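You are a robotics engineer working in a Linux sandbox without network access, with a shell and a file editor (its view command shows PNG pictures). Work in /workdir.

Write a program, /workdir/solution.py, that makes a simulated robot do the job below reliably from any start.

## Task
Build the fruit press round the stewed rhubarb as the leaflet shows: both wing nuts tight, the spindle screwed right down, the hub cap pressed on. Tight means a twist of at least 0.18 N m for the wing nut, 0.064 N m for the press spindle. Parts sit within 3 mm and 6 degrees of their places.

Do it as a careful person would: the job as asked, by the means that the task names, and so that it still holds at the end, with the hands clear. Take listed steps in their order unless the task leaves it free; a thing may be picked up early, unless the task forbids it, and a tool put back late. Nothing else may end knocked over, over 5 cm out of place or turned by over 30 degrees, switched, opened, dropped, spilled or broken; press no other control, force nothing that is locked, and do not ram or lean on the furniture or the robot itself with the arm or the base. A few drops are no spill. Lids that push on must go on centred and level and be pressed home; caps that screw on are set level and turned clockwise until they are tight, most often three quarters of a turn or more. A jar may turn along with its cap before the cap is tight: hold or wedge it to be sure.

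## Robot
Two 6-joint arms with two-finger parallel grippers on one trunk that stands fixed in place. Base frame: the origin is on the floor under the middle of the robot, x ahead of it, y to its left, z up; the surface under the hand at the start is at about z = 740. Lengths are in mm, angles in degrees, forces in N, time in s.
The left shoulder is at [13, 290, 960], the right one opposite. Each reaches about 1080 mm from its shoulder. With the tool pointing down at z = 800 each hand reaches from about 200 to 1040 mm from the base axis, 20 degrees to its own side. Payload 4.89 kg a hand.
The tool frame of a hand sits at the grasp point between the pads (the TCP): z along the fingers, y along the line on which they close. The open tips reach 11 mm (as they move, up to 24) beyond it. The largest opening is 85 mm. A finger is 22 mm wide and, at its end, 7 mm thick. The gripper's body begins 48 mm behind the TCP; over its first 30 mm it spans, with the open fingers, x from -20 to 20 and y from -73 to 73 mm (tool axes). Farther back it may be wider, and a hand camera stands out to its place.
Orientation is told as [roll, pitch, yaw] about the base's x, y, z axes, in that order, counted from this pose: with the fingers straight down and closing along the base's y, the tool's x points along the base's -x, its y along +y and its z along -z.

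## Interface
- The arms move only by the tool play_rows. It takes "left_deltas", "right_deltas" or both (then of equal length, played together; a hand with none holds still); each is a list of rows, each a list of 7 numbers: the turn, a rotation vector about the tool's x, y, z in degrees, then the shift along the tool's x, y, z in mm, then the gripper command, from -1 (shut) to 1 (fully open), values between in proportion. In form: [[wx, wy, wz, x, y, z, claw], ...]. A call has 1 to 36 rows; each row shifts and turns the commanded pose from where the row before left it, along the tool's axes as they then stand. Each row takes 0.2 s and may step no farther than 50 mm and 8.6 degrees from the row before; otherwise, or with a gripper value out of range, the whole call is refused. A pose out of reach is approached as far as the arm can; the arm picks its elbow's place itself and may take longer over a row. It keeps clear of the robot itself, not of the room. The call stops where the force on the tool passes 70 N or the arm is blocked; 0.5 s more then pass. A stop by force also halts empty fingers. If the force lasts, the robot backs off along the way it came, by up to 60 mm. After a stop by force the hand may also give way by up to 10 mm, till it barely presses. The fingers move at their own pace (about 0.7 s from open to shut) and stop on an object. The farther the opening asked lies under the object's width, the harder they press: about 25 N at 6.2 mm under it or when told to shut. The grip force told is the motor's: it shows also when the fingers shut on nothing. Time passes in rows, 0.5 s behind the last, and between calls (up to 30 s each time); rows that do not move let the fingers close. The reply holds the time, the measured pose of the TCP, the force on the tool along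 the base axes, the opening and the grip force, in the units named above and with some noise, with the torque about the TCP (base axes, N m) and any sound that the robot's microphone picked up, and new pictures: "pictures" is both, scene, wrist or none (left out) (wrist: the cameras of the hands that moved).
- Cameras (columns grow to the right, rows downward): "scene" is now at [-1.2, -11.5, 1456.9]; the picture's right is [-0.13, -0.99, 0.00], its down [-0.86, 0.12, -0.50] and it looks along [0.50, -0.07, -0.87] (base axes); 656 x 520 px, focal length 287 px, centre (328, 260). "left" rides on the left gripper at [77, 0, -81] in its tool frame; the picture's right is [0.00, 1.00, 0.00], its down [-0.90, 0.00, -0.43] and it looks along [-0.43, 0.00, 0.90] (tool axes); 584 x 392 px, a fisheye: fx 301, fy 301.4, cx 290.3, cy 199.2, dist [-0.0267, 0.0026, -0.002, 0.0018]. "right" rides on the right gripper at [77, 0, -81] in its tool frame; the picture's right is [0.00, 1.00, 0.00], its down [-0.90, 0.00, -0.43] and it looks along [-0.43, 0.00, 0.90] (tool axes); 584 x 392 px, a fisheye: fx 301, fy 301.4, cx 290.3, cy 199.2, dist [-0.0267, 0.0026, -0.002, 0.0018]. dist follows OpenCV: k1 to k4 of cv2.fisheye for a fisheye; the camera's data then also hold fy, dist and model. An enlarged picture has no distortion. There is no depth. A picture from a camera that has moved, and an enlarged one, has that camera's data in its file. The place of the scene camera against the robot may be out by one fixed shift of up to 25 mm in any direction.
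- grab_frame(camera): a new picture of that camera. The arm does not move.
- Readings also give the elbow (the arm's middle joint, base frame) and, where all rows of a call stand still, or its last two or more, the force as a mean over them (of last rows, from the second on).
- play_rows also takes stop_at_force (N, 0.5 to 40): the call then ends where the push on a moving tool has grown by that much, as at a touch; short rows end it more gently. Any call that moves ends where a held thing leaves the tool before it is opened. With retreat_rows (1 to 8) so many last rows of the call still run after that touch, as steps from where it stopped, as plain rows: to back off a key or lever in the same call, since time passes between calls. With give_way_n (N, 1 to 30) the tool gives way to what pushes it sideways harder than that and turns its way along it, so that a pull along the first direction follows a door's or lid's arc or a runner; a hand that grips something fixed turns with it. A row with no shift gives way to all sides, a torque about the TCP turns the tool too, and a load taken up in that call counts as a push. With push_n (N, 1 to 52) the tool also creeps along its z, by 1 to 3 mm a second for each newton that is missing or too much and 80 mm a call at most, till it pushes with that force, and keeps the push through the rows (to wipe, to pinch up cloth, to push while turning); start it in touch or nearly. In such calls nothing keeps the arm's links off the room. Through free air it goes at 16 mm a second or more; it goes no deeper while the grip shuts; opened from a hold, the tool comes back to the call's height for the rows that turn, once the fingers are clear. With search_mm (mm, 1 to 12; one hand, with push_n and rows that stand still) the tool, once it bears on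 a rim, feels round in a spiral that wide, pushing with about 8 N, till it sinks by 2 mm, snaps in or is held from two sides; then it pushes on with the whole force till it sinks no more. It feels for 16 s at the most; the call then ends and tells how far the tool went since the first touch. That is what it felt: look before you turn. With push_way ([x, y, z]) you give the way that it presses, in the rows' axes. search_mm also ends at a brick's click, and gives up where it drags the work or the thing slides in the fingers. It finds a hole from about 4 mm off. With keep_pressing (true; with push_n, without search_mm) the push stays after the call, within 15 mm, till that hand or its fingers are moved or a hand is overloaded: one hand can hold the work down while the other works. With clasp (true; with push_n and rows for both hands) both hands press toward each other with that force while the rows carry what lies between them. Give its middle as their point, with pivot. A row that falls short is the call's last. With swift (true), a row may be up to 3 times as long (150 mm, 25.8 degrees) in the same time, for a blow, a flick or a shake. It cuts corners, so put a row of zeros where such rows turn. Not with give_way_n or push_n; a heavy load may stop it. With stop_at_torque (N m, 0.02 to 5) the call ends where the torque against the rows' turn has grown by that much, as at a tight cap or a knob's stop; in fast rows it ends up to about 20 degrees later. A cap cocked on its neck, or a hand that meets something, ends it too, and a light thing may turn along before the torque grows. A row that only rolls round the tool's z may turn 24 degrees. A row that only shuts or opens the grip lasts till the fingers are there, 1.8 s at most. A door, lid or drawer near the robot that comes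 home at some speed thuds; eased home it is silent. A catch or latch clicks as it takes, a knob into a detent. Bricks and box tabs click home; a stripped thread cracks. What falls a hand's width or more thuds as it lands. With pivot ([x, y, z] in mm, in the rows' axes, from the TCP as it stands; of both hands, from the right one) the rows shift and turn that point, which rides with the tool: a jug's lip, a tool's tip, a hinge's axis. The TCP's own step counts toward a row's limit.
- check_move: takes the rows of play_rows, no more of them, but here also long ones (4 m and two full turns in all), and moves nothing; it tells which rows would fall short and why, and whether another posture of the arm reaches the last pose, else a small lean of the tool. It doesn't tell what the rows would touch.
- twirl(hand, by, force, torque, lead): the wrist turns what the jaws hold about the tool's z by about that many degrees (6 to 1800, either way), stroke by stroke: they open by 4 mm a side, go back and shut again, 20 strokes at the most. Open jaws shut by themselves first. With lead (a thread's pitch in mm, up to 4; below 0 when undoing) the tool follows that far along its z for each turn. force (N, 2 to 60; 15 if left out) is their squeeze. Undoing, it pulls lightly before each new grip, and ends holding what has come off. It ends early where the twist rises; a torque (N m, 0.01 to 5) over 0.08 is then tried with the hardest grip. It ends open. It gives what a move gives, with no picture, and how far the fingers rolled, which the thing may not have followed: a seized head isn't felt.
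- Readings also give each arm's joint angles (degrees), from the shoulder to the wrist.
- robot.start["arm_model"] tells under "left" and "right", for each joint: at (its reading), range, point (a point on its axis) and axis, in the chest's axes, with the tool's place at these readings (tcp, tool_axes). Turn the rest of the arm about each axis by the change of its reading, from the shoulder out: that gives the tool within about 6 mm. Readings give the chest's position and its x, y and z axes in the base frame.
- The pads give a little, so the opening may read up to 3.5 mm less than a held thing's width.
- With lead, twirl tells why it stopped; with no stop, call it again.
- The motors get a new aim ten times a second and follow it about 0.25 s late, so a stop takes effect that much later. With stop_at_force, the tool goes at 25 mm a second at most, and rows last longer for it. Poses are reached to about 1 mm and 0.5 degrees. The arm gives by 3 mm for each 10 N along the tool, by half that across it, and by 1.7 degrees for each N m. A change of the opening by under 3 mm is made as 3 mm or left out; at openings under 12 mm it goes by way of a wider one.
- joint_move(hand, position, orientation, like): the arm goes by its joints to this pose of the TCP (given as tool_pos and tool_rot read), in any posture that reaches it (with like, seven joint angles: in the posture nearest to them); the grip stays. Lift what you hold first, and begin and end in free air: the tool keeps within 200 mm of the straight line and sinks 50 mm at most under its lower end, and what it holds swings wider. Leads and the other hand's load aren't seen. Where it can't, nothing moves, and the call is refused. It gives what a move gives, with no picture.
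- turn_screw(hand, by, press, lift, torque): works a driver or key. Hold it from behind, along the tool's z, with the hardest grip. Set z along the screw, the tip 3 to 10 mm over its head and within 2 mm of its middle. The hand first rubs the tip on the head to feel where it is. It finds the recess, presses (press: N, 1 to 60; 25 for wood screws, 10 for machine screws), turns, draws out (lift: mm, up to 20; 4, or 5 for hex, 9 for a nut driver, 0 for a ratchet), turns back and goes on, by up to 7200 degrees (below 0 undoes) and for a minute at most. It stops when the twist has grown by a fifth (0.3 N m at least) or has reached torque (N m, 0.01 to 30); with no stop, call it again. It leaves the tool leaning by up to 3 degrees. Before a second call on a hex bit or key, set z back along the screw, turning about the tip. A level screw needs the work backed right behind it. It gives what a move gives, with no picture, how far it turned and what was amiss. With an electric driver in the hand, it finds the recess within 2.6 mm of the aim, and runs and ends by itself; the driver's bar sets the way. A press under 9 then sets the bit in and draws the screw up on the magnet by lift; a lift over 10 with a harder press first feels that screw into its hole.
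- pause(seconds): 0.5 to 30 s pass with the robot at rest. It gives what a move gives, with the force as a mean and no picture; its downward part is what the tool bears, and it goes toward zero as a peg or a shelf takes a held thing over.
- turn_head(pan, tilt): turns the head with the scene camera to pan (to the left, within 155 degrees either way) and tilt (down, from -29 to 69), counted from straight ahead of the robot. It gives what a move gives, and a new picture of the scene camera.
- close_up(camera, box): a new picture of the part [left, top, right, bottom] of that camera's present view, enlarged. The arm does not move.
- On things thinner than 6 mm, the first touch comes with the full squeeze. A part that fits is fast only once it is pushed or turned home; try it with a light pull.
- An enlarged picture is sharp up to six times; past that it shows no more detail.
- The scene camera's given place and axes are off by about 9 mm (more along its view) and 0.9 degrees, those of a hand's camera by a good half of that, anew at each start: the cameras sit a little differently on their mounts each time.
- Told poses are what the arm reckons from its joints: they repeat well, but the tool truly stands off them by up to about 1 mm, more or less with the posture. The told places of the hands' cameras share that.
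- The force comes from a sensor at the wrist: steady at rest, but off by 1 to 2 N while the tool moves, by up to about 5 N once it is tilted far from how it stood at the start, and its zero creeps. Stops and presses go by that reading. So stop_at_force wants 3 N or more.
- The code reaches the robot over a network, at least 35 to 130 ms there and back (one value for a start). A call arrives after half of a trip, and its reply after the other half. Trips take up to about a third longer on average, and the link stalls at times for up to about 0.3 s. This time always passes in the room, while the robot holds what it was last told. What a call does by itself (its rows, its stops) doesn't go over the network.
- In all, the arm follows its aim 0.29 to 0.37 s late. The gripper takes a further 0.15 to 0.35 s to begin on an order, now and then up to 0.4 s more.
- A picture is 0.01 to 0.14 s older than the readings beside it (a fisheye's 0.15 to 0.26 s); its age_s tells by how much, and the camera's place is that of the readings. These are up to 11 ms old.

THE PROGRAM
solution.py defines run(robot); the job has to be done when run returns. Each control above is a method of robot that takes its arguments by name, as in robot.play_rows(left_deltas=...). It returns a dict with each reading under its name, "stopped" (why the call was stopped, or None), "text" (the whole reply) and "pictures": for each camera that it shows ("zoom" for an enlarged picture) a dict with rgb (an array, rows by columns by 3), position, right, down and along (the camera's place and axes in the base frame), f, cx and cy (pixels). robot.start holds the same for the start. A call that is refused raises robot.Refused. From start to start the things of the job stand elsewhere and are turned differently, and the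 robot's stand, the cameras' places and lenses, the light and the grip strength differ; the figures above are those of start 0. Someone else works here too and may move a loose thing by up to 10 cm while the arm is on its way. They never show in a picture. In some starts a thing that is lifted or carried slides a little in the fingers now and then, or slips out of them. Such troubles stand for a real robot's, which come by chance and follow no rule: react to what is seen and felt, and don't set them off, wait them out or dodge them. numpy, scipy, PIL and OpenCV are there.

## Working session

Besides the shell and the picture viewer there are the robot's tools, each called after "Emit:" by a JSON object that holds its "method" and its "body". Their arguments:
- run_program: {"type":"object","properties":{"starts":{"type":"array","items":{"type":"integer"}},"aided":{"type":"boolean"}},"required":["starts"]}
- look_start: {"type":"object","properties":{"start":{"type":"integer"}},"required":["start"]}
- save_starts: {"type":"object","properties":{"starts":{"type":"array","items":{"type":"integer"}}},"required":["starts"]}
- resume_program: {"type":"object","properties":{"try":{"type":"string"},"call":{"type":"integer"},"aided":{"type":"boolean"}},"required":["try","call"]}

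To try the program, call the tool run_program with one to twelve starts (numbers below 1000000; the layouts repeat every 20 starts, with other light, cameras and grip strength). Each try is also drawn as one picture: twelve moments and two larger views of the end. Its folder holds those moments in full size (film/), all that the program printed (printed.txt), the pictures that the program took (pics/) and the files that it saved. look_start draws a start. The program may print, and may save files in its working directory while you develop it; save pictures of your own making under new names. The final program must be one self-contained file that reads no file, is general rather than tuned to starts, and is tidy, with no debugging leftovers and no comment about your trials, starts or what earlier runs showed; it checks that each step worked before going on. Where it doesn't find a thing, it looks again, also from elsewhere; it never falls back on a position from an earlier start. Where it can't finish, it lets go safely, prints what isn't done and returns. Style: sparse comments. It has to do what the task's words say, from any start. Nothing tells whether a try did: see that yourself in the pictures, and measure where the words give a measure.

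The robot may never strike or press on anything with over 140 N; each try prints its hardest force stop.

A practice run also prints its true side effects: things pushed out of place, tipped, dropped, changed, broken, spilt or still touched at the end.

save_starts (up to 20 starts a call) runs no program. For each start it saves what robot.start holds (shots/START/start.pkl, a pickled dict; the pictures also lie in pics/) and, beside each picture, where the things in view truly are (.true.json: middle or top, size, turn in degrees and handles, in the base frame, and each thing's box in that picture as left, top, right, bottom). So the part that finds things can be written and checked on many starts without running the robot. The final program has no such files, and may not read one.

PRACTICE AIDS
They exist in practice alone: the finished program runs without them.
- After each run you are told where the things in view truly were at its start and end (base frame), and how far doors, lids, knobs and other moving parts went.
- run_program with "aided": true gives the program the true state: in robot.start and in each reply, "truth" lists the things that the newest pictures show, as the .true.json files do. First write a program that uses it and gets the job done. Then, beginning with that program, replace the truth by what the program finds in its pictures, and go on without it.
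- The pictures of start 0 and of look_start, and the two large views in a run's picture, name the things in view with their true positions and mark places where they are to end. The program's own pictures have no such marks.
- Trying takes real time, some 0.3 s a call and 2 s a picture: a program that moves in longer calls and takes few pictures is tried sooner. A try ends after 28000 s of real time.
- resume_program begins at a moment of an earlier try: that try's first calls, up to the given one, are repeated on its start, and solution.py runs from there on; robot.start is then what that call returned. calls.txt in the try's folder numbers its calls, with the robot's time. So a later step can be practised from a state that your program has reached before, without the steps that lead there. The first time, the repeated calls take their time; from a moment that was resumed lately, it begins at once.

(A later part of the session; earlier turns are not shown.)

```bash
cd /workdir && cat src/60_job.py
```

```text
# ---------------------------------------------------------------- the job

ATTEMPTS = 12
SURE = 0.45
LOOSE_SLACK = np.array([3, 3, 3, 4, 4, 4.0])


class Job:
    def __init__(self, robot):
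        self.robot, self.bench = robot, Bench()
        self.arms = {hand: Arm(robot, hand, self.bench) for hand in SIDE}
        self.arm = self.arms['left']
        self.surveys = 0
        self.done = 0

    def build(self):
        self.get_bearings()
        self.survey()
        self.assemble()

    def assemble(self):
        while self.done < len(STEPS):
            self.fit_part(STEPS[self.done])
            self.done += 1

    def use(self, hand):
        """That arm, with the other one out of the way."""
        if self.arm.hand != hand:
            self.arm.park()
            self.arm = self.arms[hand]
        return self.arm

    def arm_for(self, p):
        along = apply(inv(self.bench.base.T), p)[0]
        return self.use('left' if along < -130 else 'right' if along > 60 else self.arm.hand)

    # ------------------------------------------------------------ finding things

    def get_bearings(self):
        for arm in self.arms.values():
            arm.park()
        self.furnish(*self.overview())
        for hand in SIDE:
            self.calibrate_camera(self.use(hand))

    def furnish(self, base, mat, leaflet):
        bench = self.bench
        bench.base, bench.mat = Thing(BASE, base), Thing(MAT, mat)
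        bench.base.fitted = True
        bench.things.append(bench.base)
        bench.floor.append(bench.mat)
        behind = [slab((-520, -100), (200, 420), (-9, 60), mat), slab((-1500, 1500), (420, 600), (-9, 1000), mat)]
        bench.room += [Thing(EASEL, leaflet), *behind]
        bench.unseen = [slab((-600, 600), (-220, 260), (-9, 100), mat)]

    def overview(self):
        """The poses of base, mat and leaflet, as the scene camera tells them."""
        for pan, tilt in (None, None), (0, 58), (-20, 52), (20, 52), (0, 42):
            reply = self.robot.turn_head(pan=pan, tilt=tilt) if tilt else self.robot.grab_frame(camera='scene')
            view = View(reply['pictures']['scene'], np.eye(4), np.eye(4))
            share, base = find_base(view)
            if share > 0.45:
                share, mat = find_mat(view, base)
                if share > 0.45:
                    level = (TABLE_HEIGHT + MAT_THICKNESS - base[2, 3]) * UP
                    leaflet = shifted(find_leaflet(view, mat)[1], level)
                    return shifted(base, level), flat(*mat[:2, 3], (base[:3, 3] + level)[2], yaw_of(mat)), leaflet
        raise Trouble('the base of the press is not in sight')

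    def calibrate_camera(self, arm):
        """Learns from looks at the base how the hand's camera sits, and where the base is for this arm."""
        bench, s, views = self.bench, -SIDE[arm.hand], []
        T = bench.base.T
        sights = [((0, 0, 40), 270, 0, 0, 360), ((0, 0, 60), 270, -60, 10, 330), ((0, 0, 60), 270, 75, 20, 330),
                  ((-POST, 0, 150), 190, 30, 35, 150), ((POST, 0, 150), 190, -30, 35, 150)]
        for point, distance, yaw, tilt, size in sights:
            p = apply(T, point)
            arm.visit(p, distance, (tilt, tilt - 15), s * yaw)
            views.append(arm.look(p, size))
            if len(views) == 1:
                T = search(views, BASE.shape, [T @ spun(a) for a in range(-4, 5, 2)], grid(42, 3), 3)[0][1]
                T = fit(views, BASE.shape, T, np.array([20, 20, 2, 0.1, 0.1, 5]), (6, 4, 3, 2))[1]
        sight = [BASE.shape, T, views]
        calibrate(arm.mount, [sight], (8, 8, 6, 6, 4, 4, 3, 2.5, 1.6, 1), 20)
        sight[1][2, 3] = self.feel_plate(sight[1]) - PLATE_TOP
        calibrate(arm.mount, [sight], (2.5, 1.6, 1, 0.7, 0.6), 0.001)
        if support(views, BASE.shape, sight[1]) < 0.4:
            raise Trouble('the base of the press is not made out')
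        arm.base = sight[1]
        change = arm.base @ inv(bench.base.T)
        for thing in [bench.base, bench.mat] + bench.room[1:] + bench.unseen:
            thing.T = change @ thing.T

    def feel_plate(self, base):
        """The height of the base's plate, by touch."""
        arm, opening = self.arm, 30
        middle = apply(base, (0, 0, PLATE_TOP))
        for yaw in 0, 15, -15, 30, -30:
            T = backed(pose(middle, rot('z', yaw + 90) @ DOWN), reach_of_tips(opening))
            if arm.move(backed(T, 45), opening, [T]):
                arm.trim(backed(T, 15))
                if abs(arm.touch(backed(T, -8), 3.5, 2.5) - 8) < 6:
                    tips = [(x, y, reach_of_tips(opening)) for x in (-11, 11) for y in (-22, 22)]
                    height = apply(arm.tool, tips)[:, 2].min()
                    arm.glide(backed(arm.aim, 40))
                    return height
        return middle[2]

    def survey(self):
        """Looks over the whole table and finds all loose things anew, each time from other places."""
        bench, views = self.bench, []
        aside, tilt = [((0, 0), 0), ((90, -50), -15), ((-70, 50), 15), ((160, 0), 0)][self.surveys % 4]
        self.surveys += 1
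        stations = [('right', 60), ('right', 350), ('left', -270)]
        for hand, x in sorted(stations, key=lambda station: station[0] != self.arm.hand):
            for y in (-24, 146) if x != 350 else (146, -24):
                arm, p = self.use(hand), apply(bench.mat.T, (x + np.sign(x) * aside[0], y + aside[1], 0))
                arm.visit(p, 320, (tilt, tilt - 15, tilt + 15), 0)
                views.append(arm.look(p, 420))
        bench.take_stock(views)

    def close_looks(self, thing):
        arm, p, reach = self.arm_for(thing.middle), thing.middle, thing.shape.reach
        views = []
        for tilts in (0, -12), (35, -38):
            arm.visit(p, 165 + reach, tilts, seen=thing)
            views.append(arm.look(p, 2 * reach + 45))
        return among(views, self.bench.others(thing))

    def inspect(self, thing):
        """Fits the thing's pose to two close looks, and tells how well they bear it out."""
        views, kind, p = self.close_looks(thing), thing.kind, thing.middle
        found = [fit(views, kind.shape, thing.T, LOOSE_SLACK)]
        if found[0][0] < 0.6 or len(kind.rests) > 1:
            starts = settle(views, kind, thing.T, 12, 9)
            span = 25 + kind.shape.reach
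            starts += self.bench.detect(views, kind, p[:2] - span, p[:2] + span, former=thing)[:4]
            found += [(share - 0.05, T) for share, T in (fit(views, kind.shape, T, LOOSE_SLACK) for _, T in starts)]
        share, T = best_of(found)
        thing.T = kind.flipped(T) if kind.reversible and T[2, 2] < -0.5 else T
        for other in self.bench.neighbours(thing, 22):
            part, T = fit(among(views, self.bench.others(other)), other.shape, other.T, np.array([2, 2, 1, 1, 1, 2.0]))
            other.T = T if part > 0.55 else other.T
        return share

    def locate(self, kind, thing):
        """That thing, or else another loose one of its kind, seen from near."""
        bench = self.bench
        for _ in range(5):
            if thing not in bench.things:
                loose = [other for other in bench.all_of(kind) if not other.fitted]
                thing = min(loose, key=lambda other: np.linalg.norm(other.middle - bench.base.middle), default=None)
            if thing:
                if self.inspect(thing) > SURE:
                    return thing
                bench.mistakes.append((kind, thing.T[:3, 3]))
            self.survey()
        raise Trouble(f'the {kind.name} is not in sight')

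    # ------------------------------------------------------------ one step of the leaflet

    def fit_part(self, step):
        thing, problem = None, None
        for _ in range(ATTEMPTS):
            try:
                thing = self.locate(step.kind, thing)
                if not self.in_place(thing, step):
                    self.bring(thing, step)
                elif self.finish(thing, step):
                    thing.fitted = True
                    return
            except Trouble as trouble:
                problem = trouble
                self.recover()
        raise Trouble(problem or f'the {step.kind.name} does not sit right')

    def bring(self, thing, step):
        """Takes the part one move nearer to its place, or else clears away a neighbour that hinders it."""
        if not any(self.clear_away(other) for other in self.bench.lying_on(thing)):
            if self.pick(thing, step, RANKS):
                self.put(step, RANKS)
            elif not self.clear_away(self.hindrance(thing, step)):
                raise Trouble(f'there is no way to grip the {thing.kind.name}')

    def clear_away(self, thing):
        possible = thing and thing.kind.pinches and self.inspect(thing) > SURE and self.pick(thing, None, RANKS[1:])
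        if possible:
            self.put(None, RANKS[1:])
        return possible

    def hindrance(self, thing, step):
        """The loose neighbour without which the part could be gripped, if there is one."""
        bench, things = self.bench, self.bench.things
        try:
            for other in bench.neighbours(thing, 60):
                bench.things = bench.others(other) if other.kind.pinches else bench.things
                if any(plans(self.arms.values(), thing, step, RANKS)):
                    return other
        finally:
            bench.things = things

    def in_place(self, thing, step):
        aside, above, turn = step.miss(thing.T, self.arm.base)
        lowest = step.thread.seat - step.place[2, 3] if step.thread else 0
        highest = step.entry if step.kind is CAP else 0
        return aside < 2.2 and lowest - 3 < above < highest + 3 and turn < 4.5

    def finish(self, thing, step):
        if step.thread:
            return self.screw_down(thing, step)
        return self.press_home(thing, step) if step.kind is CAP else True

    def recover(self):
        arm = self.arm
        if arm.held and self.still_holds():
            try:
                self.lift()
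                self.put(None, RANKS[1:])
            except Trouble:
                if arm.held and self.still_holds():
                    raise
        if arm.opening == SHUT:
            arm.grip(min(OPEN_WIDE, max(arm.gap, arm.width) + SPARE))

    def pick(self, thing, step, ranks):
        """Grips and lifts the part; tells whether there was a way to."""
        thing.T = self.bench.seated(thing)
        for arm, grasp in plans(sorted(self.arms.values(), key=lambda arm: arm is not self.arm), thing, step, ranks):
            T, width = grasp.at(thing.T), grasp.pinch.width
            top = apply(inv(T) @ thing.T, thing.shape.corners)[:, 2].min()
            standoff = np.clip(reach_of_tips(width) - top + 8, 20, 45)
            if self.use(arm.hand).move(backed(T, standoff), width + SPARE, [T, shifted(T, 30 * UP)]):
                break
        else:
            return False
        self.last_look(thing)
        T = grasp.at(thing.T)
        arm.trim(backed(T, standoff - 3))
        if not (self.reach_round(T, width) and self.close_on(thing, width)):
            self.bench.misgrips.append(T)
            arm.glide(backed(arm.aim, 25))
            raise Trouble(f'the fingers missed the {thing.kind.name}')
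        hold = inv(arm.tool) @ thing.T
        arm.held, arm.hold = thing, shifted(hold, (0, -apply(hold, grasp.pinch.middle)[1], 0))
        self.lift()
        self.check_hold()
        if apply(arm.hold, grasp.pinch.middle)[2] - apply(hold, grasp.pinch.middle)[2] > 6:
            self.set_down()
            raise Trouble(f'the {thing.kind.name} slid in the fingers')
        return True

    def reach_round(self, T, width):
        """Lowers the open fingers to T. Near the ground they feel for it, and leave room for their swing."""
        arm = self.arm
        arm.aim = arm.tool
        if arm.gaps(T[None], width, self.bench.floor)[0] > 1.4:
            return arm.touch(T, 3.5) < 2.5
        if arm.touch(backed(T, -4), 3.5) > 6.5:
            return False
        arm.glide(shifted(arm.aim, (reach_of_tips(width) - reach_of_tips(arm.gap) + 0.4) * UP))
        return True

    def close_on(self, thing, width):
        arm = self.arm
        arm.width = width
        for opening in (width + 3, width - 2.5) if thing.kind is NUT else ():
            arm.grip(opening)
        arm.grip(SHUT)
        if max(width - 4.5, 2) < arm.gap < width + 3.5:
            return True
        arm.grip(min(OPEN_WIDE, max(arm.gap, width) + SPARE))
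        return False

    def last_look(self, thing):
        """Checks, with the fingers just over it, that the thing still lies as it did."""
        views = among([self.arm.look(thing.middle, 2 * thing.shape.reach + 45)], self.bench.others(thing))
        share, T = fit(views, thing.shape, thing.T, np.array([1.5, 1.5, 0.3, 0.5, 0.5, 2]), (2, 1.3, 1, 0.7))
        if share < 0.35 or apart(T, thing.T)[0] > 3:
            raise Trouble(f'the {thing.kind.name} has moved')
        thing.T = T

    def lift(self):
        """Raises the held part straight up till it is clear of its neighbours."""
        arm = self.arm
        heights = np.arange(25, 200, 10)
        T = shifted(np.tile(arm.aim, (len(heights), 1, 1)), heights[:, None] * UP)
        gaps = clearance(spread(T @ arm.hold, arm.held.shape.cloud), 0, self.bench.others(arm.held))
        arm.glide(T[np.argmax(gaps > 12)], 10)

    def still_holds(self):
        arm = self.arm
        if arm.gap < 2:
            arm.held.T, arm.held = arm.tool @ arm.hold, None
        return arm.held is not None

    def check_hold(self):
        """Sees how the part lies in the fingers now."""
        arm = self.arm
        thing, T = arm.held, arm.tool @ arm.hold
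        if not self.still_holds():
            raise Trouble(f'the {thing.kind.name} slipped out')
        views = among([arm.look(apply(T, thing.shape.middle), 2 * thing.shape.reach + 45)], self.bench.others(thing))
        axes, pads = arm.tool[:3, :3], apply(arm.tool, (0, 0, reach_of_tips(arm.gap) - 5))
        found = [fit(views, thing.shape, T, np.array([0.8, 0.5, 0.8, 1.5, 3, 1.5]), (1.6, 1.0, 0.7), axes)]
        swung = [turned(T, a, pads, axes[:, 1]) for a in range(-40, 41, 4)]
        for _, T in search(views, thing.shape, swung, np.arange(-6, 20.0)[:, None] * -UP, 0.7)[:2]:
            share, T = fit(views, thing.shape, T, np.array([1.5, 0.5, 1.5, 1.5, 4, 1.5]), (1.6, 1.0, 0.7), axes)
            found.append((share - 0.1, T))
        arm.hold = inv(arm.tool) @ best_of(found)[1]

    def put(self, step, ranks=RANKS):
        """Takes the held part to the best place that this grip allows, and lets it go there."""
        arm = self.arm
        thing = arm.held
        for _ in range(5):
            place, T = best_place(arm, thing, step, arm.hold, arm.width, ranks)
            if place is None:
                raise Trouble(f'there is no room to set the {thing.kind.name} down')
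            over = shifted(T, (place.entry + 16) * UP)
            if np.all(np.array(apart(arm.aim, over)) < (5, 4)):
                break
            if not arm.move(over, onward=[T], pace=0.5 if thing.kind is BASKET else 1.0):
                raise Trouble(f'there is no way to the place of the {thing.kind.name}')
            self.check_hold()
        else:
            raise Trouble(f'the {thing.kind.name} keeps shifting in the fingers')
        self.lower(place, T)
        if place.step and step.thread:
            self.start_thread(step)
        self.let_go()

    def let_go(self):
        arm = self.arm
        arm.held.T, arm.held = arm.tool @ arm.hold, None
        arm.grip(arm.width + SPARE)
        arm.glide(backed(arm.aim, 35))

    def set_down(self):
        """Lowers what is held onto whatever lies under it."""
        arm = self.arm
        arm.aim = arm.tool
        arm.touch(shifted(arm.aim, (TABLE_HEIGHT - arm.aim[2, 3]) * UP), 4)
        self.let_go()

    def lower(self, place, T):
        arm = self.arm
        for height in (9, 3):
            arm.trim(shifted(T, (place.entry + height) * UP))
        for search_width in (4, 0):
            end = shifted(arm.aim, (T[2, 3] - 6 - arm.aim[2, 3]) * UP)
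            short = arm.touch(end, place.push) - 6
            if not self.still_holds():
                raise Trouble('the part slipped out')
            if short < arm.held.kind.drop + 1:
                return
            if search_width and place.entry > 5:
                way = (-UP @ arm.tool[:3, :3]).tolist()
                arm.play(arm.still(2), push_n=10, search_mm=search_width, push_way=way)
                arm.aim = arm.tool
        raise Trouble(f'the {arm.held.kind.name} does not go down')

    # ------------------------------------------------------------ threads and the cap

    def start_thread(self, step):
        """Turns the held part onto its thread, and tries with a light pull that it has caught."""
        arm = self.arm
        axis = apply(arm.aim @ arm.hold, (0, 0, 0))
        path = [turned(arm.aim, -a, axis) for a in np.linspace(0, FIRST_TURN, 37)]
        cocked = arm.play(rows_along(path, SHUT), push_n=5, stop_at_torque=0.15)
        top = arm.tool
        path = [top, shifted(top, 4.5 * UP), shifted(top, 1.2 * UP)]
        arm.play(rows_along(path[:2], SHUT, 2.5) + arm.still(2))
        arm.aim = arm.tool
        if cocked or arm.force[2] > -5:
            raise Trouble(f'the {step.kind.name} did not catch its thread')
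        arm.play(rows_along(path[1:], SHUT) + arm.still(2))
        arm.aim = arm.tool

    def take_for_turning(self, thing, step):
        """Grips a part on its thread, with the wrist wound back."""
        arm, thread = self.arm, step.thread
        centre = arm.base @ step.place
        upright = flat(*centre[:2, 3], thing.T[2, 3], yaw_of(thing.T))
        T = np.array([Grasp(thread.pinch).at(way) for way in thing.kind.likenesses(upright, 10)])
        fine = np.all([within_reach(arm.hand, T @ spun(a)) for a in np.linspace(0, thread.stroke, 21)], 0)
        if not fine.any():
            fine = np.all([within_reach(arm.hand, T @ spun(a)) for a in (0, 45, 90)], 0)
        T = T[fine][0]
        if apart(arm.aim, T)[0] > 8 or tilt_of(arm.aim) < 178:
            if not arm.move(backed(T, 40), thread.sweep, [T]):
                raise Trouble(f'there is no way to the {thing.kind.name}')
            arm.trim(backed(T, 25))
            if arm.touch(T, 4) > 2:
                raise Trouble(f'the fingers did not get round the {thing.kind.name}')
        else:
            q = solve_arm(arm.hand, np.array([arm.aim, T]))[0][:, 5]
            self.roll(SIDE[arm.hand] * (q[0] - q[1]), 24)
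            arm.trim(T)
        zero = (arm.twist + 2 * arm.steady_twist(2)) / 3
        arm.width = thread.pinch.width
        arm.grip(SHUT)
        if abs(arm.gap - arm.width) > 4:
            raise Trouble(f'the fingers missed the {thing.kind.name}')
        return zero

    def roll(self, degrees, step, **options):
        """Rolls the tool clockwise; tells how far it went, and whether a stop ended it."""
        arm = self.arm
        start, before = arm.aim, solve_arm(arm.hand, arm.tool[None])[0][0, 5]
        n = int(np.ceil(abs(degrees) / step))
        stopped = arm.play([[0, 0, degrees / n, 0, 0, 0, claw(arm.opening)]] * n, **options)
        went = SIDE[arm.hand] * (before - solve_arm(arm.hand, arm.tool[None])[0][0, 5])
        arm.aim = start @ spun(went if stopped else degrees)
        if 'push_n' in options:
            arm.aim[2, 3] = arm.tool[2, 3]
        return went, stopped

    def turn(self, thing, thread, degrees, step, **options):
        went, stopped = self.roll(degrees, step, **options)
        thing.T = shifted(thing.T @ spun(-went), -thread.pitch * went / 360 * UP)
        return stopped

    def turn_left(self):
        """How far the wrist can still roll clockwise."""
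        arm = self.arm
        return JOINT_RANGE[5, 1] + SIDE[arm.hand] * solve_arm(arm.hand, arm.aim[None])[0][0, 5]

    def screw_down(self, thing, step):
        arm, thread = self.arm, step.thread
        seat = arm.base[2, 3] + thread.seat
        for _ in range(24):
            zero = self.take_for_turning(thing, step)
            degrees = min(thread.stroke, self.turn_left())
            free = np.clip((thing.T[2, 3] - seat - 1.5) / thread.pitch * 360, 0, degrees)
            felt = False
            for span, pace in (free, 24), (degrees - free, 6):
                if span > 3 and not felt:
                    felt = self.turn(thing, thread, span, pace, push_n=2, stop_at_torque=0.4 * thread.torque + 0.02)
            tight = felt and self.tighten(thing, thread, zero)
            arm.grip(thread.sweep)
            if tight:
                arm.glide(backed(arm.aim, 40))
                return self.inspect(thing) > SURE and abs(thing.T[2, 3] - seat) < 3
        return False

    def tighten(self, thing, thread, zero):
        arm = self.arm
        for _ in range(40):
            if all(arm.steady_twist(count) - zero > thread.torque for count in (1, 2)):
                return True
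            if self.turn_left() < 5:
                break
            self.turn(thing, thread, 3, 3)
        return False

    def press_home(self, cap, step):
        arm = self.arm
        top = apply(cap.T, (0, 0, CAP.shape.corners[:, 2].max()))
        T = np.array([backed(pose(top, rot('z', a) @ DOWN), reach_of_tips(0)) for a in range(0, 360, 20)])
        T = T[np.argmin(np.where(within_reach(arm.hand, T), arm.travel(T), np.inf))]
        if not arm.move(backed(T, 25), 1, [T]):
            raise Trouble('there is no way to the hub cap')
        arm.grip(SHUT)
        arm.trim(backed(T, 6))
        arm.touch(backed(T, -4), 5)
        arm.play(arm.still(14), push_n=52)
        arm.aim = arm.tool
        arm.glide(backed(arm.aim, 50))
        return self.inspect(cap) > SURE and step.miss(cap.T, arm.base)[1] < (2.5 if arm.snapped else 1)

    def leave(self):
        """Lets go of what is held, as gently as may be, and clears the hands."""
        arm = self.arm
        if arm.held:
            self.set_down()
        arm.park()


def run(robot):
    job = Job(robot)
    for stage in job.build, job.leave:
        try:
            stage()
        except (Trouble, robot.Refused) as trouble:
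            print('Stopped:', trouble)
    if job.done < len(STEPS):
        print('Not fitted:', ', '.join(step.kind.name for step in STEPS[job.done:]))
```

```bash
cd /workdir && cat src/50_arm.py src/55_plan.py
```

```text
# ---------------------------------------------------------------- moving

OPEN_WIDE, SHUT = 85, 0
TRANSIT_GAP = 22


def rows_along(path, opening, step=48.0, turn=8.3):
    """Rows that lead from the first of the poses through the others."""
    rows = []
    for A, B in zip(path, path[1:]):
        D = inv(A) @ B
        spin, shift = rotvec(D[:3, :3]), D[:3, 3]
        n = int(np.ceil(max(1, np.linalg.norm(shift) / step, np.linalg.norm(spin) / turn)))
        rows += [[*spin / n, *shift @ from_rotvec(spin * i / n) / n, claw(opening)] for i in range(n)]
    return rows


def claw(opening):
    return np.clip(opening / 42.5 - 1, -1, 1)


def by_joints(hand, A, B, step, turn):
    """Poses from A to B on the way that turns all joints evenly."""
    a, b = solve_arm(hand, np.array([A, B]))[0]
    n = 4
    for _ in range(2):
        path = [tool_pose(hand, a + (b - a) * i / n) for i in range(n + 1)]
        longest = np.max([apart(*leg) for leg in zip(path, path[1:])], 0)
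        n = int(np.ceil(n * max(longest[0] / step, longest[1] / turn, 1e-3)))
    return [tool_pose(hand, a + (b - a) * i / n) for i in range(1, n + 1)]


def viewpoint(p, distance, yaw, tilt):
    """The tool's pose from which its camera looks at p, that many degrees from straight down."""
    R = rot('z', yaw) @ rot('y', angle_between(GAZE, UP) - tilt) @ DOWN
    return pose(p - R @ (distance * GAZE + LENS), R)


class Arm:
    def __init__(self, robot, hand, bench):
        self.robot, self.hand, self.bench = robot, hand, bench
        self.snapped = False
        self.read(robot.start)
        self.aim, self.opening = self.tool, OPEN_WIDE
        self.mount = np.eye(4)
        self.camera = View(robot.start['pictures'][hand], self.tool, self.mount)
        self.base = None
        self.held = self.hold = self.width = None

    def read(self, reply):
        turn = Rotation.from_euler('xyz', reply[f'{self.hand}_tool_rot'], degrees=True)
        self.tool = pose(reply[f'{self.hand}_tool_pos'], turn.as_matrix() @ DOWN)
        self.gap = reply[f'{self.hand}_finger_gap']
        self.force = np.array(reply[f'{self.hand}_ft_force'])
        self.twist = -np.array(reply[f'{self.hand}_torque']) @ self.tool[:3, 2]
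        self.snapped |= 'snap' in reply.get('text', '')

    def play(self, rows, **options):
        """Plays the rows and tells whether a stop that was asked for ended them."""
        for i in range(0, len(rows), 36):
            deltas = np.array(rows[i:i + 36], float).tolist()
            reply = self.robot.play_rows(**{f'{self.hand}_deltas': deltas}, **options)
            self.read(reply)
            if reply['stopped']:
                if options and 'limit' not in reply['stopped']:
                    return True
                self.aim = self.tool
                raise Trouble(reply['stopped'])
        return False

    def still(self, count):
        return [[0] * 6 + [claw(self.opening)]] * count

    def drive(self, rows, goal):
        """Plays rows that should end at the goal, and makes up for what they miss."""
        for _ in range(3):
            self.play(rows + self.still(2))
            distance, angle = apart(self.tool, goal)
            if distance < 2.5 and angle < 1.3:
                self.aim = goal
                return
            self.aim = self.tool
            if distance > 35 or angle > 10 or np.linalg.norm(self.force) > 15:
                break
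            rows = rows_along([self.aim, goal], self.opening, 10)
        raise Trouble('the arm fell short')

    def glide(self, goal, step=14.0):
        self.drive(rows_along([self.aim, goal], self.opening, step), goal)

    def trim(self, goal):
        """A short move in free air that also takes out what the last one missed."""
        self.aim = self.tool
        self.glide(goal)

    def touch(self, T, force, step=4.0):
        """Goes straight toward T until it bears on something; tells how far short it ended."""
        way = unit(T[:3, 3] - self.aim[:3, 3])
        stopped = self.play(rows_along([self.aim, T], self.opening, step), stop_at_force=force)
        short = (T[:3, 3] - self.tool[:3, 3]) @ way
        self.aim = shifted(T, -short * way) if stopped else T
        return short

    def grip(self, opening):
        self.opening = opening
        self.play(self.still(1))

    def steady_twist(self, count):
        """The mean of that many readings of the clockwise torque that the tool exerts at rest."""
        total = 0
        for _ in range(count):
            self.read(self.robot.pause(seconds=0.5))
            total += self.twist
        return total / count

    def look(self, p, size):
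        """An enlarged picture of a field that wide round the point p."""
        camera = self.camera
        camera.tool = self.tool
        middle, half = camera.project(p), size * camera.scale(p) / 2
        frame = np.r_[np.maximum(middle - half, 0), np.minimum(middle + half, camera.size)]
        if np.any(frame[2:] - frame[:2] < 20):
            raise Trouble('the camera is turned away')
        picture = self.robot.close_up(camera=self.hand, box=frame.tolist())['pictures']['zoom']
        return View(picture, self.tool, self.mount, [(fingers(round(self.gap)), self.tool)])

    def gaps(self, T, opening, things):
        """The gap between the arm and the things at each of the tool's poses."""
        return clearance(*arm_spheres(self.hand, T, opening), things)

    def travel(self, T):
        """How far the joints are from each of the tool's poses."""
        q = solve_arm(self.hand, np.concatenate([self.aim[None], T]))[0]
        return np.abs(q[1:] - q[0]) @ (1, 1, 1, 0.7, 0.7, 0.4)

    def least_gap(self, path, opening):
        T = np.array(path)
        if not within_reach(self.hand, T, 3).all():
            return -np.inf
        things = self.bench.obstacles(self.held) + self.bench.floor
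        gap = self.gaps(T, opening, things).min()
        return min(gap, clearance(spread(T @ self.hold, self.held.shape.cloud), 0, things).min()) if self.held else gap

    def exits(self, T, opening):
        """Poses above or behind T that a straight move reaches without coming nearer to anything."""
        start = self.least_gap([T], opening)
        found = [(T, 0.0, start)]
        for way in [UP] if T[2, 2] < -0.98 else [UP, -T[:3, 2]]:
            for length in range(20, 341, 20):
                far = shifted(T, length * way)
                gap = self.least_gap([shifted(far, -10 * way), far], opening)
                if gap <= min(start - 1.5, 8):
                    break
                if gap > TRANSIT_GAP:
                    found.append((far, length, gap))
        return found

    def routes(self, goal, opening):
        """Clear ways to the goal, the shortest first, as the poses where the sweep begins and ends."""
        pairs = itertools.product(self.exits(self.aim, self.gap), self.exits(goal, opening))
        pairs = sorted(pairs, key=lambda p: p[0][1] + p[1][1] + 1.5 * apart(p[0][0], p[1][0])[0])
        for (A, _, first), (B, _, last) in pairs:
            distance, angle = apart(A, B)
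            needed = min(first - 1.5, last - 1.5, TRANSIT_GAP) if distance + 3 * angle < 90 else TRANSIT_GAP
            if min(first, last) > needed > 0 and all(
                    self.least_gap(by_joints(self.hand, A, B, *steps), width) > needed
                    for steps in ((70, 25), (14, 6)) for width in {self.gap, opening}):
                yield A, B

    def allows(self, path):
        rows = rows_along([self.aim, *path], self.opening, 1e4, 1e4)
        reply = self.robot.check_move(**{f'{self.hand}_deltas': np.array(rows, float).tolist()})
        return 'short' not in reply['text']

    def move(self, goal, opening=None, onward=(), pace=1.0):
        """Goes to the goal round what is known, provided that the onward poses can be reached from there."""
        for A, B in itertools.islice(self.routes(goal, opening or self.gap), 3):
            if self.allows([A, *by_joints(self.hand, A, B, 120, 30), goal, *onward]):
                rows = rows_along([self.aim, A, A], self.opening, 48 * pace)
                sweep = by_joints(self.hand, A, B, 44 * pace, 7.5 * pace)
                waits = max(0, 3 - len(sweep)) if opening not in (None, self.opening) else 0
                self.opening = opening or self.opening
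                self.drive(rows + rows_along([A, *sweep], self.opening, 48 * pace) + self.still(waits), B)
                if B is not goal:
                    near = goal + (B - goal) * min(1, 45 / apart(B, goal)[0])
                    rows = rows_along([B, near], self.opening, 48 * pace)
                    self.drive(rows + rows_along([near, goal], self.opening, 15), goal)
                return True
        return False

    def visit(self, p, distance, tilts, yaw=None, seen=None):
        """Brings the camera to look at p at one of the tilts, from a side where the thing seen is not hidden."""
        choices = list(itertools.product((0, 40, 90), range(-180, 180, 15), range(len(tilts))))
        T = np.array([viewpoint(p, distance + more, side, tilts[k]) for more, side, k in choices])
        cost = self.travel(T) + [2.5 * more + 80 * k + 3 * abs(0 if yaw is None else wrap(side - yaw))
                                 for more, side, k in choices]
        usable = np.flatnonzero(within_reach(self.hand, T))
        usable = usable[self.gaps(T[usable], OPEN_WIDE, self.bench.obstacles() + self.bench.floor) > TRANSIT_GAP + 2]
        usable = usable[np.argsort(cost[usable])][:40]
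        if seen:
            points = apply(seen.T, seen.shape.corners[::3] + 0.5 * UP)
            for i in usable:
                hidden = [other.shape.hides(apply(inv(other.T), points), apply(inv(other.T) @ T[i], LENS))
                          for other in self.bench.others(seen)]
                cost[i] += 500 * np.any(hidden, 0).mean()
        if not any(self.move(T[i], OPEN_WIDE) for i in usable[np.argsort(cost[usable])][:8]):
            raise Trouble('there is no place to look from')

    def park(self):
        s = SIDE[self.hand]
        home = pose((380, 700 * s, 1100), rot('z', 45 * s) @ DOWN)
        if apart(self.aim, home)[0] > 10 and not self.move(home):
            raise Trouble(f'the {self.hand} arm has no way out')


# ---------------------------------------------------------------- the leaflet's steps, and grips for them

SPARE = 7.5
FIRST_TURN = 295


class Thread:
    """seat: the part's height when right down; torque: what it is tightened to."""

    def __init__(self, pitch, seat, torque, pinch, sweep, stroke):
        self.pitch, self.seat, self.torque = pitch, seat, torque
        self.pinch, self.sweep, self.stroke = pinch, sweep, stroke


class Step:
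    """Where a part is let go, in the base's frame. entry: the height over that at which it meets its guide."""

    def __init__(self, kind, place, entry, push=12.0, thread=None):
        self.kind, self.place, self.entry, self.push, self.thread = kind, place, entry, push, thread

    def miss(self, T, base):
        """How far a part at T stands aside from its place, above it, and turned from it."""
        kind, local = self.kind, inv(base @ self.place) @ T
        off = apply(local, kind.shape.middle) - kind.shape.middle
        turn = abs(wrap(yaw_of(local), kind.period)) if kind.period and not self.thread else 0
        return np.hypot(off[0], off[1]), off[2], np.hypot(tilt_of(local), turn)


NUT_THREAD = Thread(1.25, 173, 0.27, Pinch((0, 0, 8), Y, 16.5, [4]), 52, 180)
SPINDLE_THREAD = Thread(3.9, 139, 0.11, SPINDLE.pinches[0], 42, 300)
ENDS = (-1, 1)
STEPS = [
    Step(PAN, flat(0, 0, PLATE_TOP), 10),
    Step(BASKET, flat(0, 0, PAN_FLOOR), 22),
    *[Step(BOARD, flat(0, 0, RHUBARB, yaw), 32) for yaw in (0, 180)],
    *[Step(BLOCK, flat(end * BLOCK_OFFSET, 0, 104, 90), 2, 6) for end in ENDS],
    Step(PAD, flat(0, 0, 124), 2, 6),
    *[Step(COLLAR, flat(end * POST, 0, SHOULDER), STUD_TOP - SHOULDER) for end in ENDS],
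    Step(BEAM, flat(0, 0, 150), STUD_TOP - 150, 15),
    *[Step(WASHER, flat(end * POST, 0, 170), STUD_TOP - 170) for end in ENDS],
    *[Step(NUT, flat(end * POST, 0, 180.5), 2, 6, NUT_THREAD) for end in ENDS],
    Step(SPINDLE, flat(0, 0, 155.5), 15, 6, SPINDLE_THREAD),
    Step(WHEEL, flat(0, 0, 205), 30),
    Step(CAP, flat(0, 0, 227), 8, 15),
]


class Grasp:
    def __init__(self, pinch, facing=0, lean=0, depth=None, aside=0):
        self.pinch, self.facing, self.lean, self.aside = pinch, facing, lean, aside
        self.depth = pinch.depths[0] if depth is None else depth
        self.cost = pinch.cost + lean ** 2 / 12 + 15 * (pinch.depths[0] - self.depth) + aside ** 2

    def at(self, T):
        """The tool's pose on a part at T. On a part that lies, the pads close level."""
        pinch = self.pinch
        across, down, depth = T[:3, :3] @ pinch.ways[self.facing], -T[:3, 2], self.depth
        if lies(T):
            across, down, depth = unit(across * [1, 1, 0]), -UP, depth + abs(across[2]) * pinch.span / 2
        R = np.c_[np.cross(across, down), across, down] @ rot('y', self.lean)
        return pose(apply(T, pinch.middle), R) @ pose((self.aside, 0, depth - reach_of_tips(pinch.width)))


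class Place:
    """Poses in which a part may be let go, and what speaks against each."""

    def __init__(self, poses, entry, push, step=None, cost=0):
        self.poses, self.entry, self.push, self.step, self.cost = np.array(poses), entry, push, step, cost


def working_cost(arm, T, width, rise, things):
    """What speaks against gripping or letting go at each of the tool's poses; inf where it can't be done."""
    stages = [(T, width), (T, width + SPARE), (backed(T, 18), width + SPARE), (backed(T, 40), width + SPARE),
              (shifted(T, rise / 2 * UP), width), (shifted(T, rise * UP), width)]
    fine = np.all([within_reach(arm.hand, stage) for stage, _ in stages[1:]], 0)
    gaps = np.full(len(T), 50.0)
    for stage, opening in stages:
        gaps[fine] = np.minimum(gaps[fine], arm.gaps(stage[fine], opening, things))
        fine[fine] = (gaps[fine] > 1.5) & (arm.gaps(stage[fine], opening, arm.bench.floor) > -0.6)
    tilt = np.degrees(np.arccos(np.clip(-T[:, 2, 2], -1, 1)))
    return np.where(fine, 5 * (10 - gaps).clip(0) + tilt ** 2 / 24 + 0.15 * arm.travel(T), np.inf)


def grasps(arm, thing):
    """The best grasp that the arm has room for at each pinch, facing and lean: (cost, grasp)."""
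    bench, found = arm.bench, {}
    things = bench.obstacles(thing) + [bench.mat] * int(thing.bottom < bench.level - 4)
    for pinch in thing.kind.pinches:
        slope = np.abs(pinch.ways @ (thing.T[2, :3] if lies(thing.T) else UP))
        facings = np.flatnonzero(slope < min(slope.min() + 0.01, 0.8))
        options = [Grasp(pinch, *x) for x in itertools.product(facings, pinch.leans, pinch.depths, pinch.asides)]
        T = np.array([grasp.at(thing.T) for grasp in options]).reshape(-1, 4, 4)
        cost = working_cost(arm, T, pinch.width, 30, things) + [grasp.cost for grasp in options]
        for back in 0, 15:
            fine = np.isfinite(cost)
            cost[fine] += np.where(arm.gaps(backed(T[fine], back), pinch.width + SPARE, [thing]) > 0.5, 0, np.inf)
        for failed in bench.misgrips:
            alike = np.abs(np.sum(T[:, :3, 1:3] * failed[:3, 1:3], 1)).min(1) > 0.985
            cost += 150 * (alike & (np.linalg.norm(T[:, :3, 3] - failed[:3, 3], axis=1) < 3))
        for i in np.argsort(cost)[:np.isfinite(cost).sum()]:
            found.setdefault((pinch, options[i].facing, options[i].lean), (cost[i], options[i]))
    return found.values()


def own_places(arm, thing, step, hold):
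    T = arm.base @ step.place
    if not step.thread:
        return [Place(step.kind.likenesses(T), step.entry, step.push, step)]
    if hold[2, 2] > -0.99:
        return []
    poses = np.array([T @ spun(a) for a in range(0, 360, 10)])
    fine = np.all([within_reach(arm.hand, poses @ spun(-a) @ inv(hold)) for a in np.linspace(0, FIRST_TURN, 21)], 0)
    return [Place(poses[fine], step.entry, step.push, step)] if fine.any() else []


def upright_places(arm, thing, step, hold):
    """Ways to stand a part up. One that rights itself may go down aslant, one on its head goes on its side."""
    if thing.kind is SPINDLE:
        return [Place(SPINDLE.likenesses(flat(*stand.T[:2, 3], stand.bottom)), 34, 5)
                for stand in arm.bench.all_of(STAND)]
    down = inv(hold)[:3, 2]
    slants = (13, 26) if len(thing.kind.rests) > 1 and abs(down[2]) < 0.7 else ()
    slants += (90, 100) if len(thing.kind.rests) > 2 and down[2] > 0.35 else ()
    return (free_place(arm.bench, thing, R) for R in [UPRIGHT] + [rot(np.cross(down, -UP), a) for a in slants])


def plain_places(arm, thing, step, hold):
    return [free_place(arm.bench, thing, thing.T[:3, :3])]


def free_place(bench, thing, R):
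    laid = np.array([thing.kind.resting(rot('z', a) @ R, np.zeros(2), 0) for a in range(0, 360, 30)])
    poses = np.reshape([shifted(laid, spot) for spot in bench.free_spots(thing)], (-1, 4, 4))
    return Place(poses, 2, 4, cost=np.arange(len(poses)) // len(laid) * 20)


RANKS = (own_places, upright_places, plain_places)


def leads_on(arm, thing, step, T):
    """Whether the part, if it lay at T, could be stood up or fitted from there."""
    real, thing.T = thing.T, T
    found = any(plans([arm], thing, step, RANKS[:2]))
    thing.T = real
    return found


def best_place(arm, thing, step, hold, width, ranks):
    """The first place of those ranks that the arm can serve, and the tool's best pose for it."""
    for rank in ranks:
        for place in (place for place in rank(arm, thing, step, hold) if len(place.poses)):
            T, things = place.poses @ inv(hold), arm.bench.obstacles(thing)
            cost = place.cost + working_cost(arm, shifted(T, thing.kind.drop * UP), width, place.entry + 15, things)
            order = np.argsort(cost)[:min(np.isfinite(cost).sum(), 24)]
            if len(order):
                onward = (i for i in order if rank is plain_places and step and leads_on(arm, thing, step, place.poses[i]))
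                return place, T[next(onward, order[0])]
    return None, None


def plans(arms, thing, step, ranks):
    """Grasps that lead on, as (arm, grasp): first those that serve a higher rank, and the first arm's."""
    options = [(cost + 150 * i, arm, grasp, inv(grasp.at(thing.T)) @ thing.T)
               for i, arm in enumerate(arms) for cost, grasp in grasps(arm, thing)]

    def with_slant(option):
        along = option[3][2, 2]
        return option[0] + np.degrees(np.arccos(min(1, abs(along) if thing.kind.reversible else -along))) ** 2 / 24

    for rank in ranks:
        allowance = dict.fromkeys(arms, 60)
        for _, arm, grasp, hold in sorted(options, key=with_slant if rank is own_places else lambda option: option[0]):
            if allowance[arm] > 0 and (rank is plain_places or not grasp.pinch.rough):
                allowance[arm] -= 1
                if best_place(arm, thing, step, hold, grasp.pinch.width, [rank])[0]:
                    allowance[arm] -= 15
                    yield arm, grasp
```

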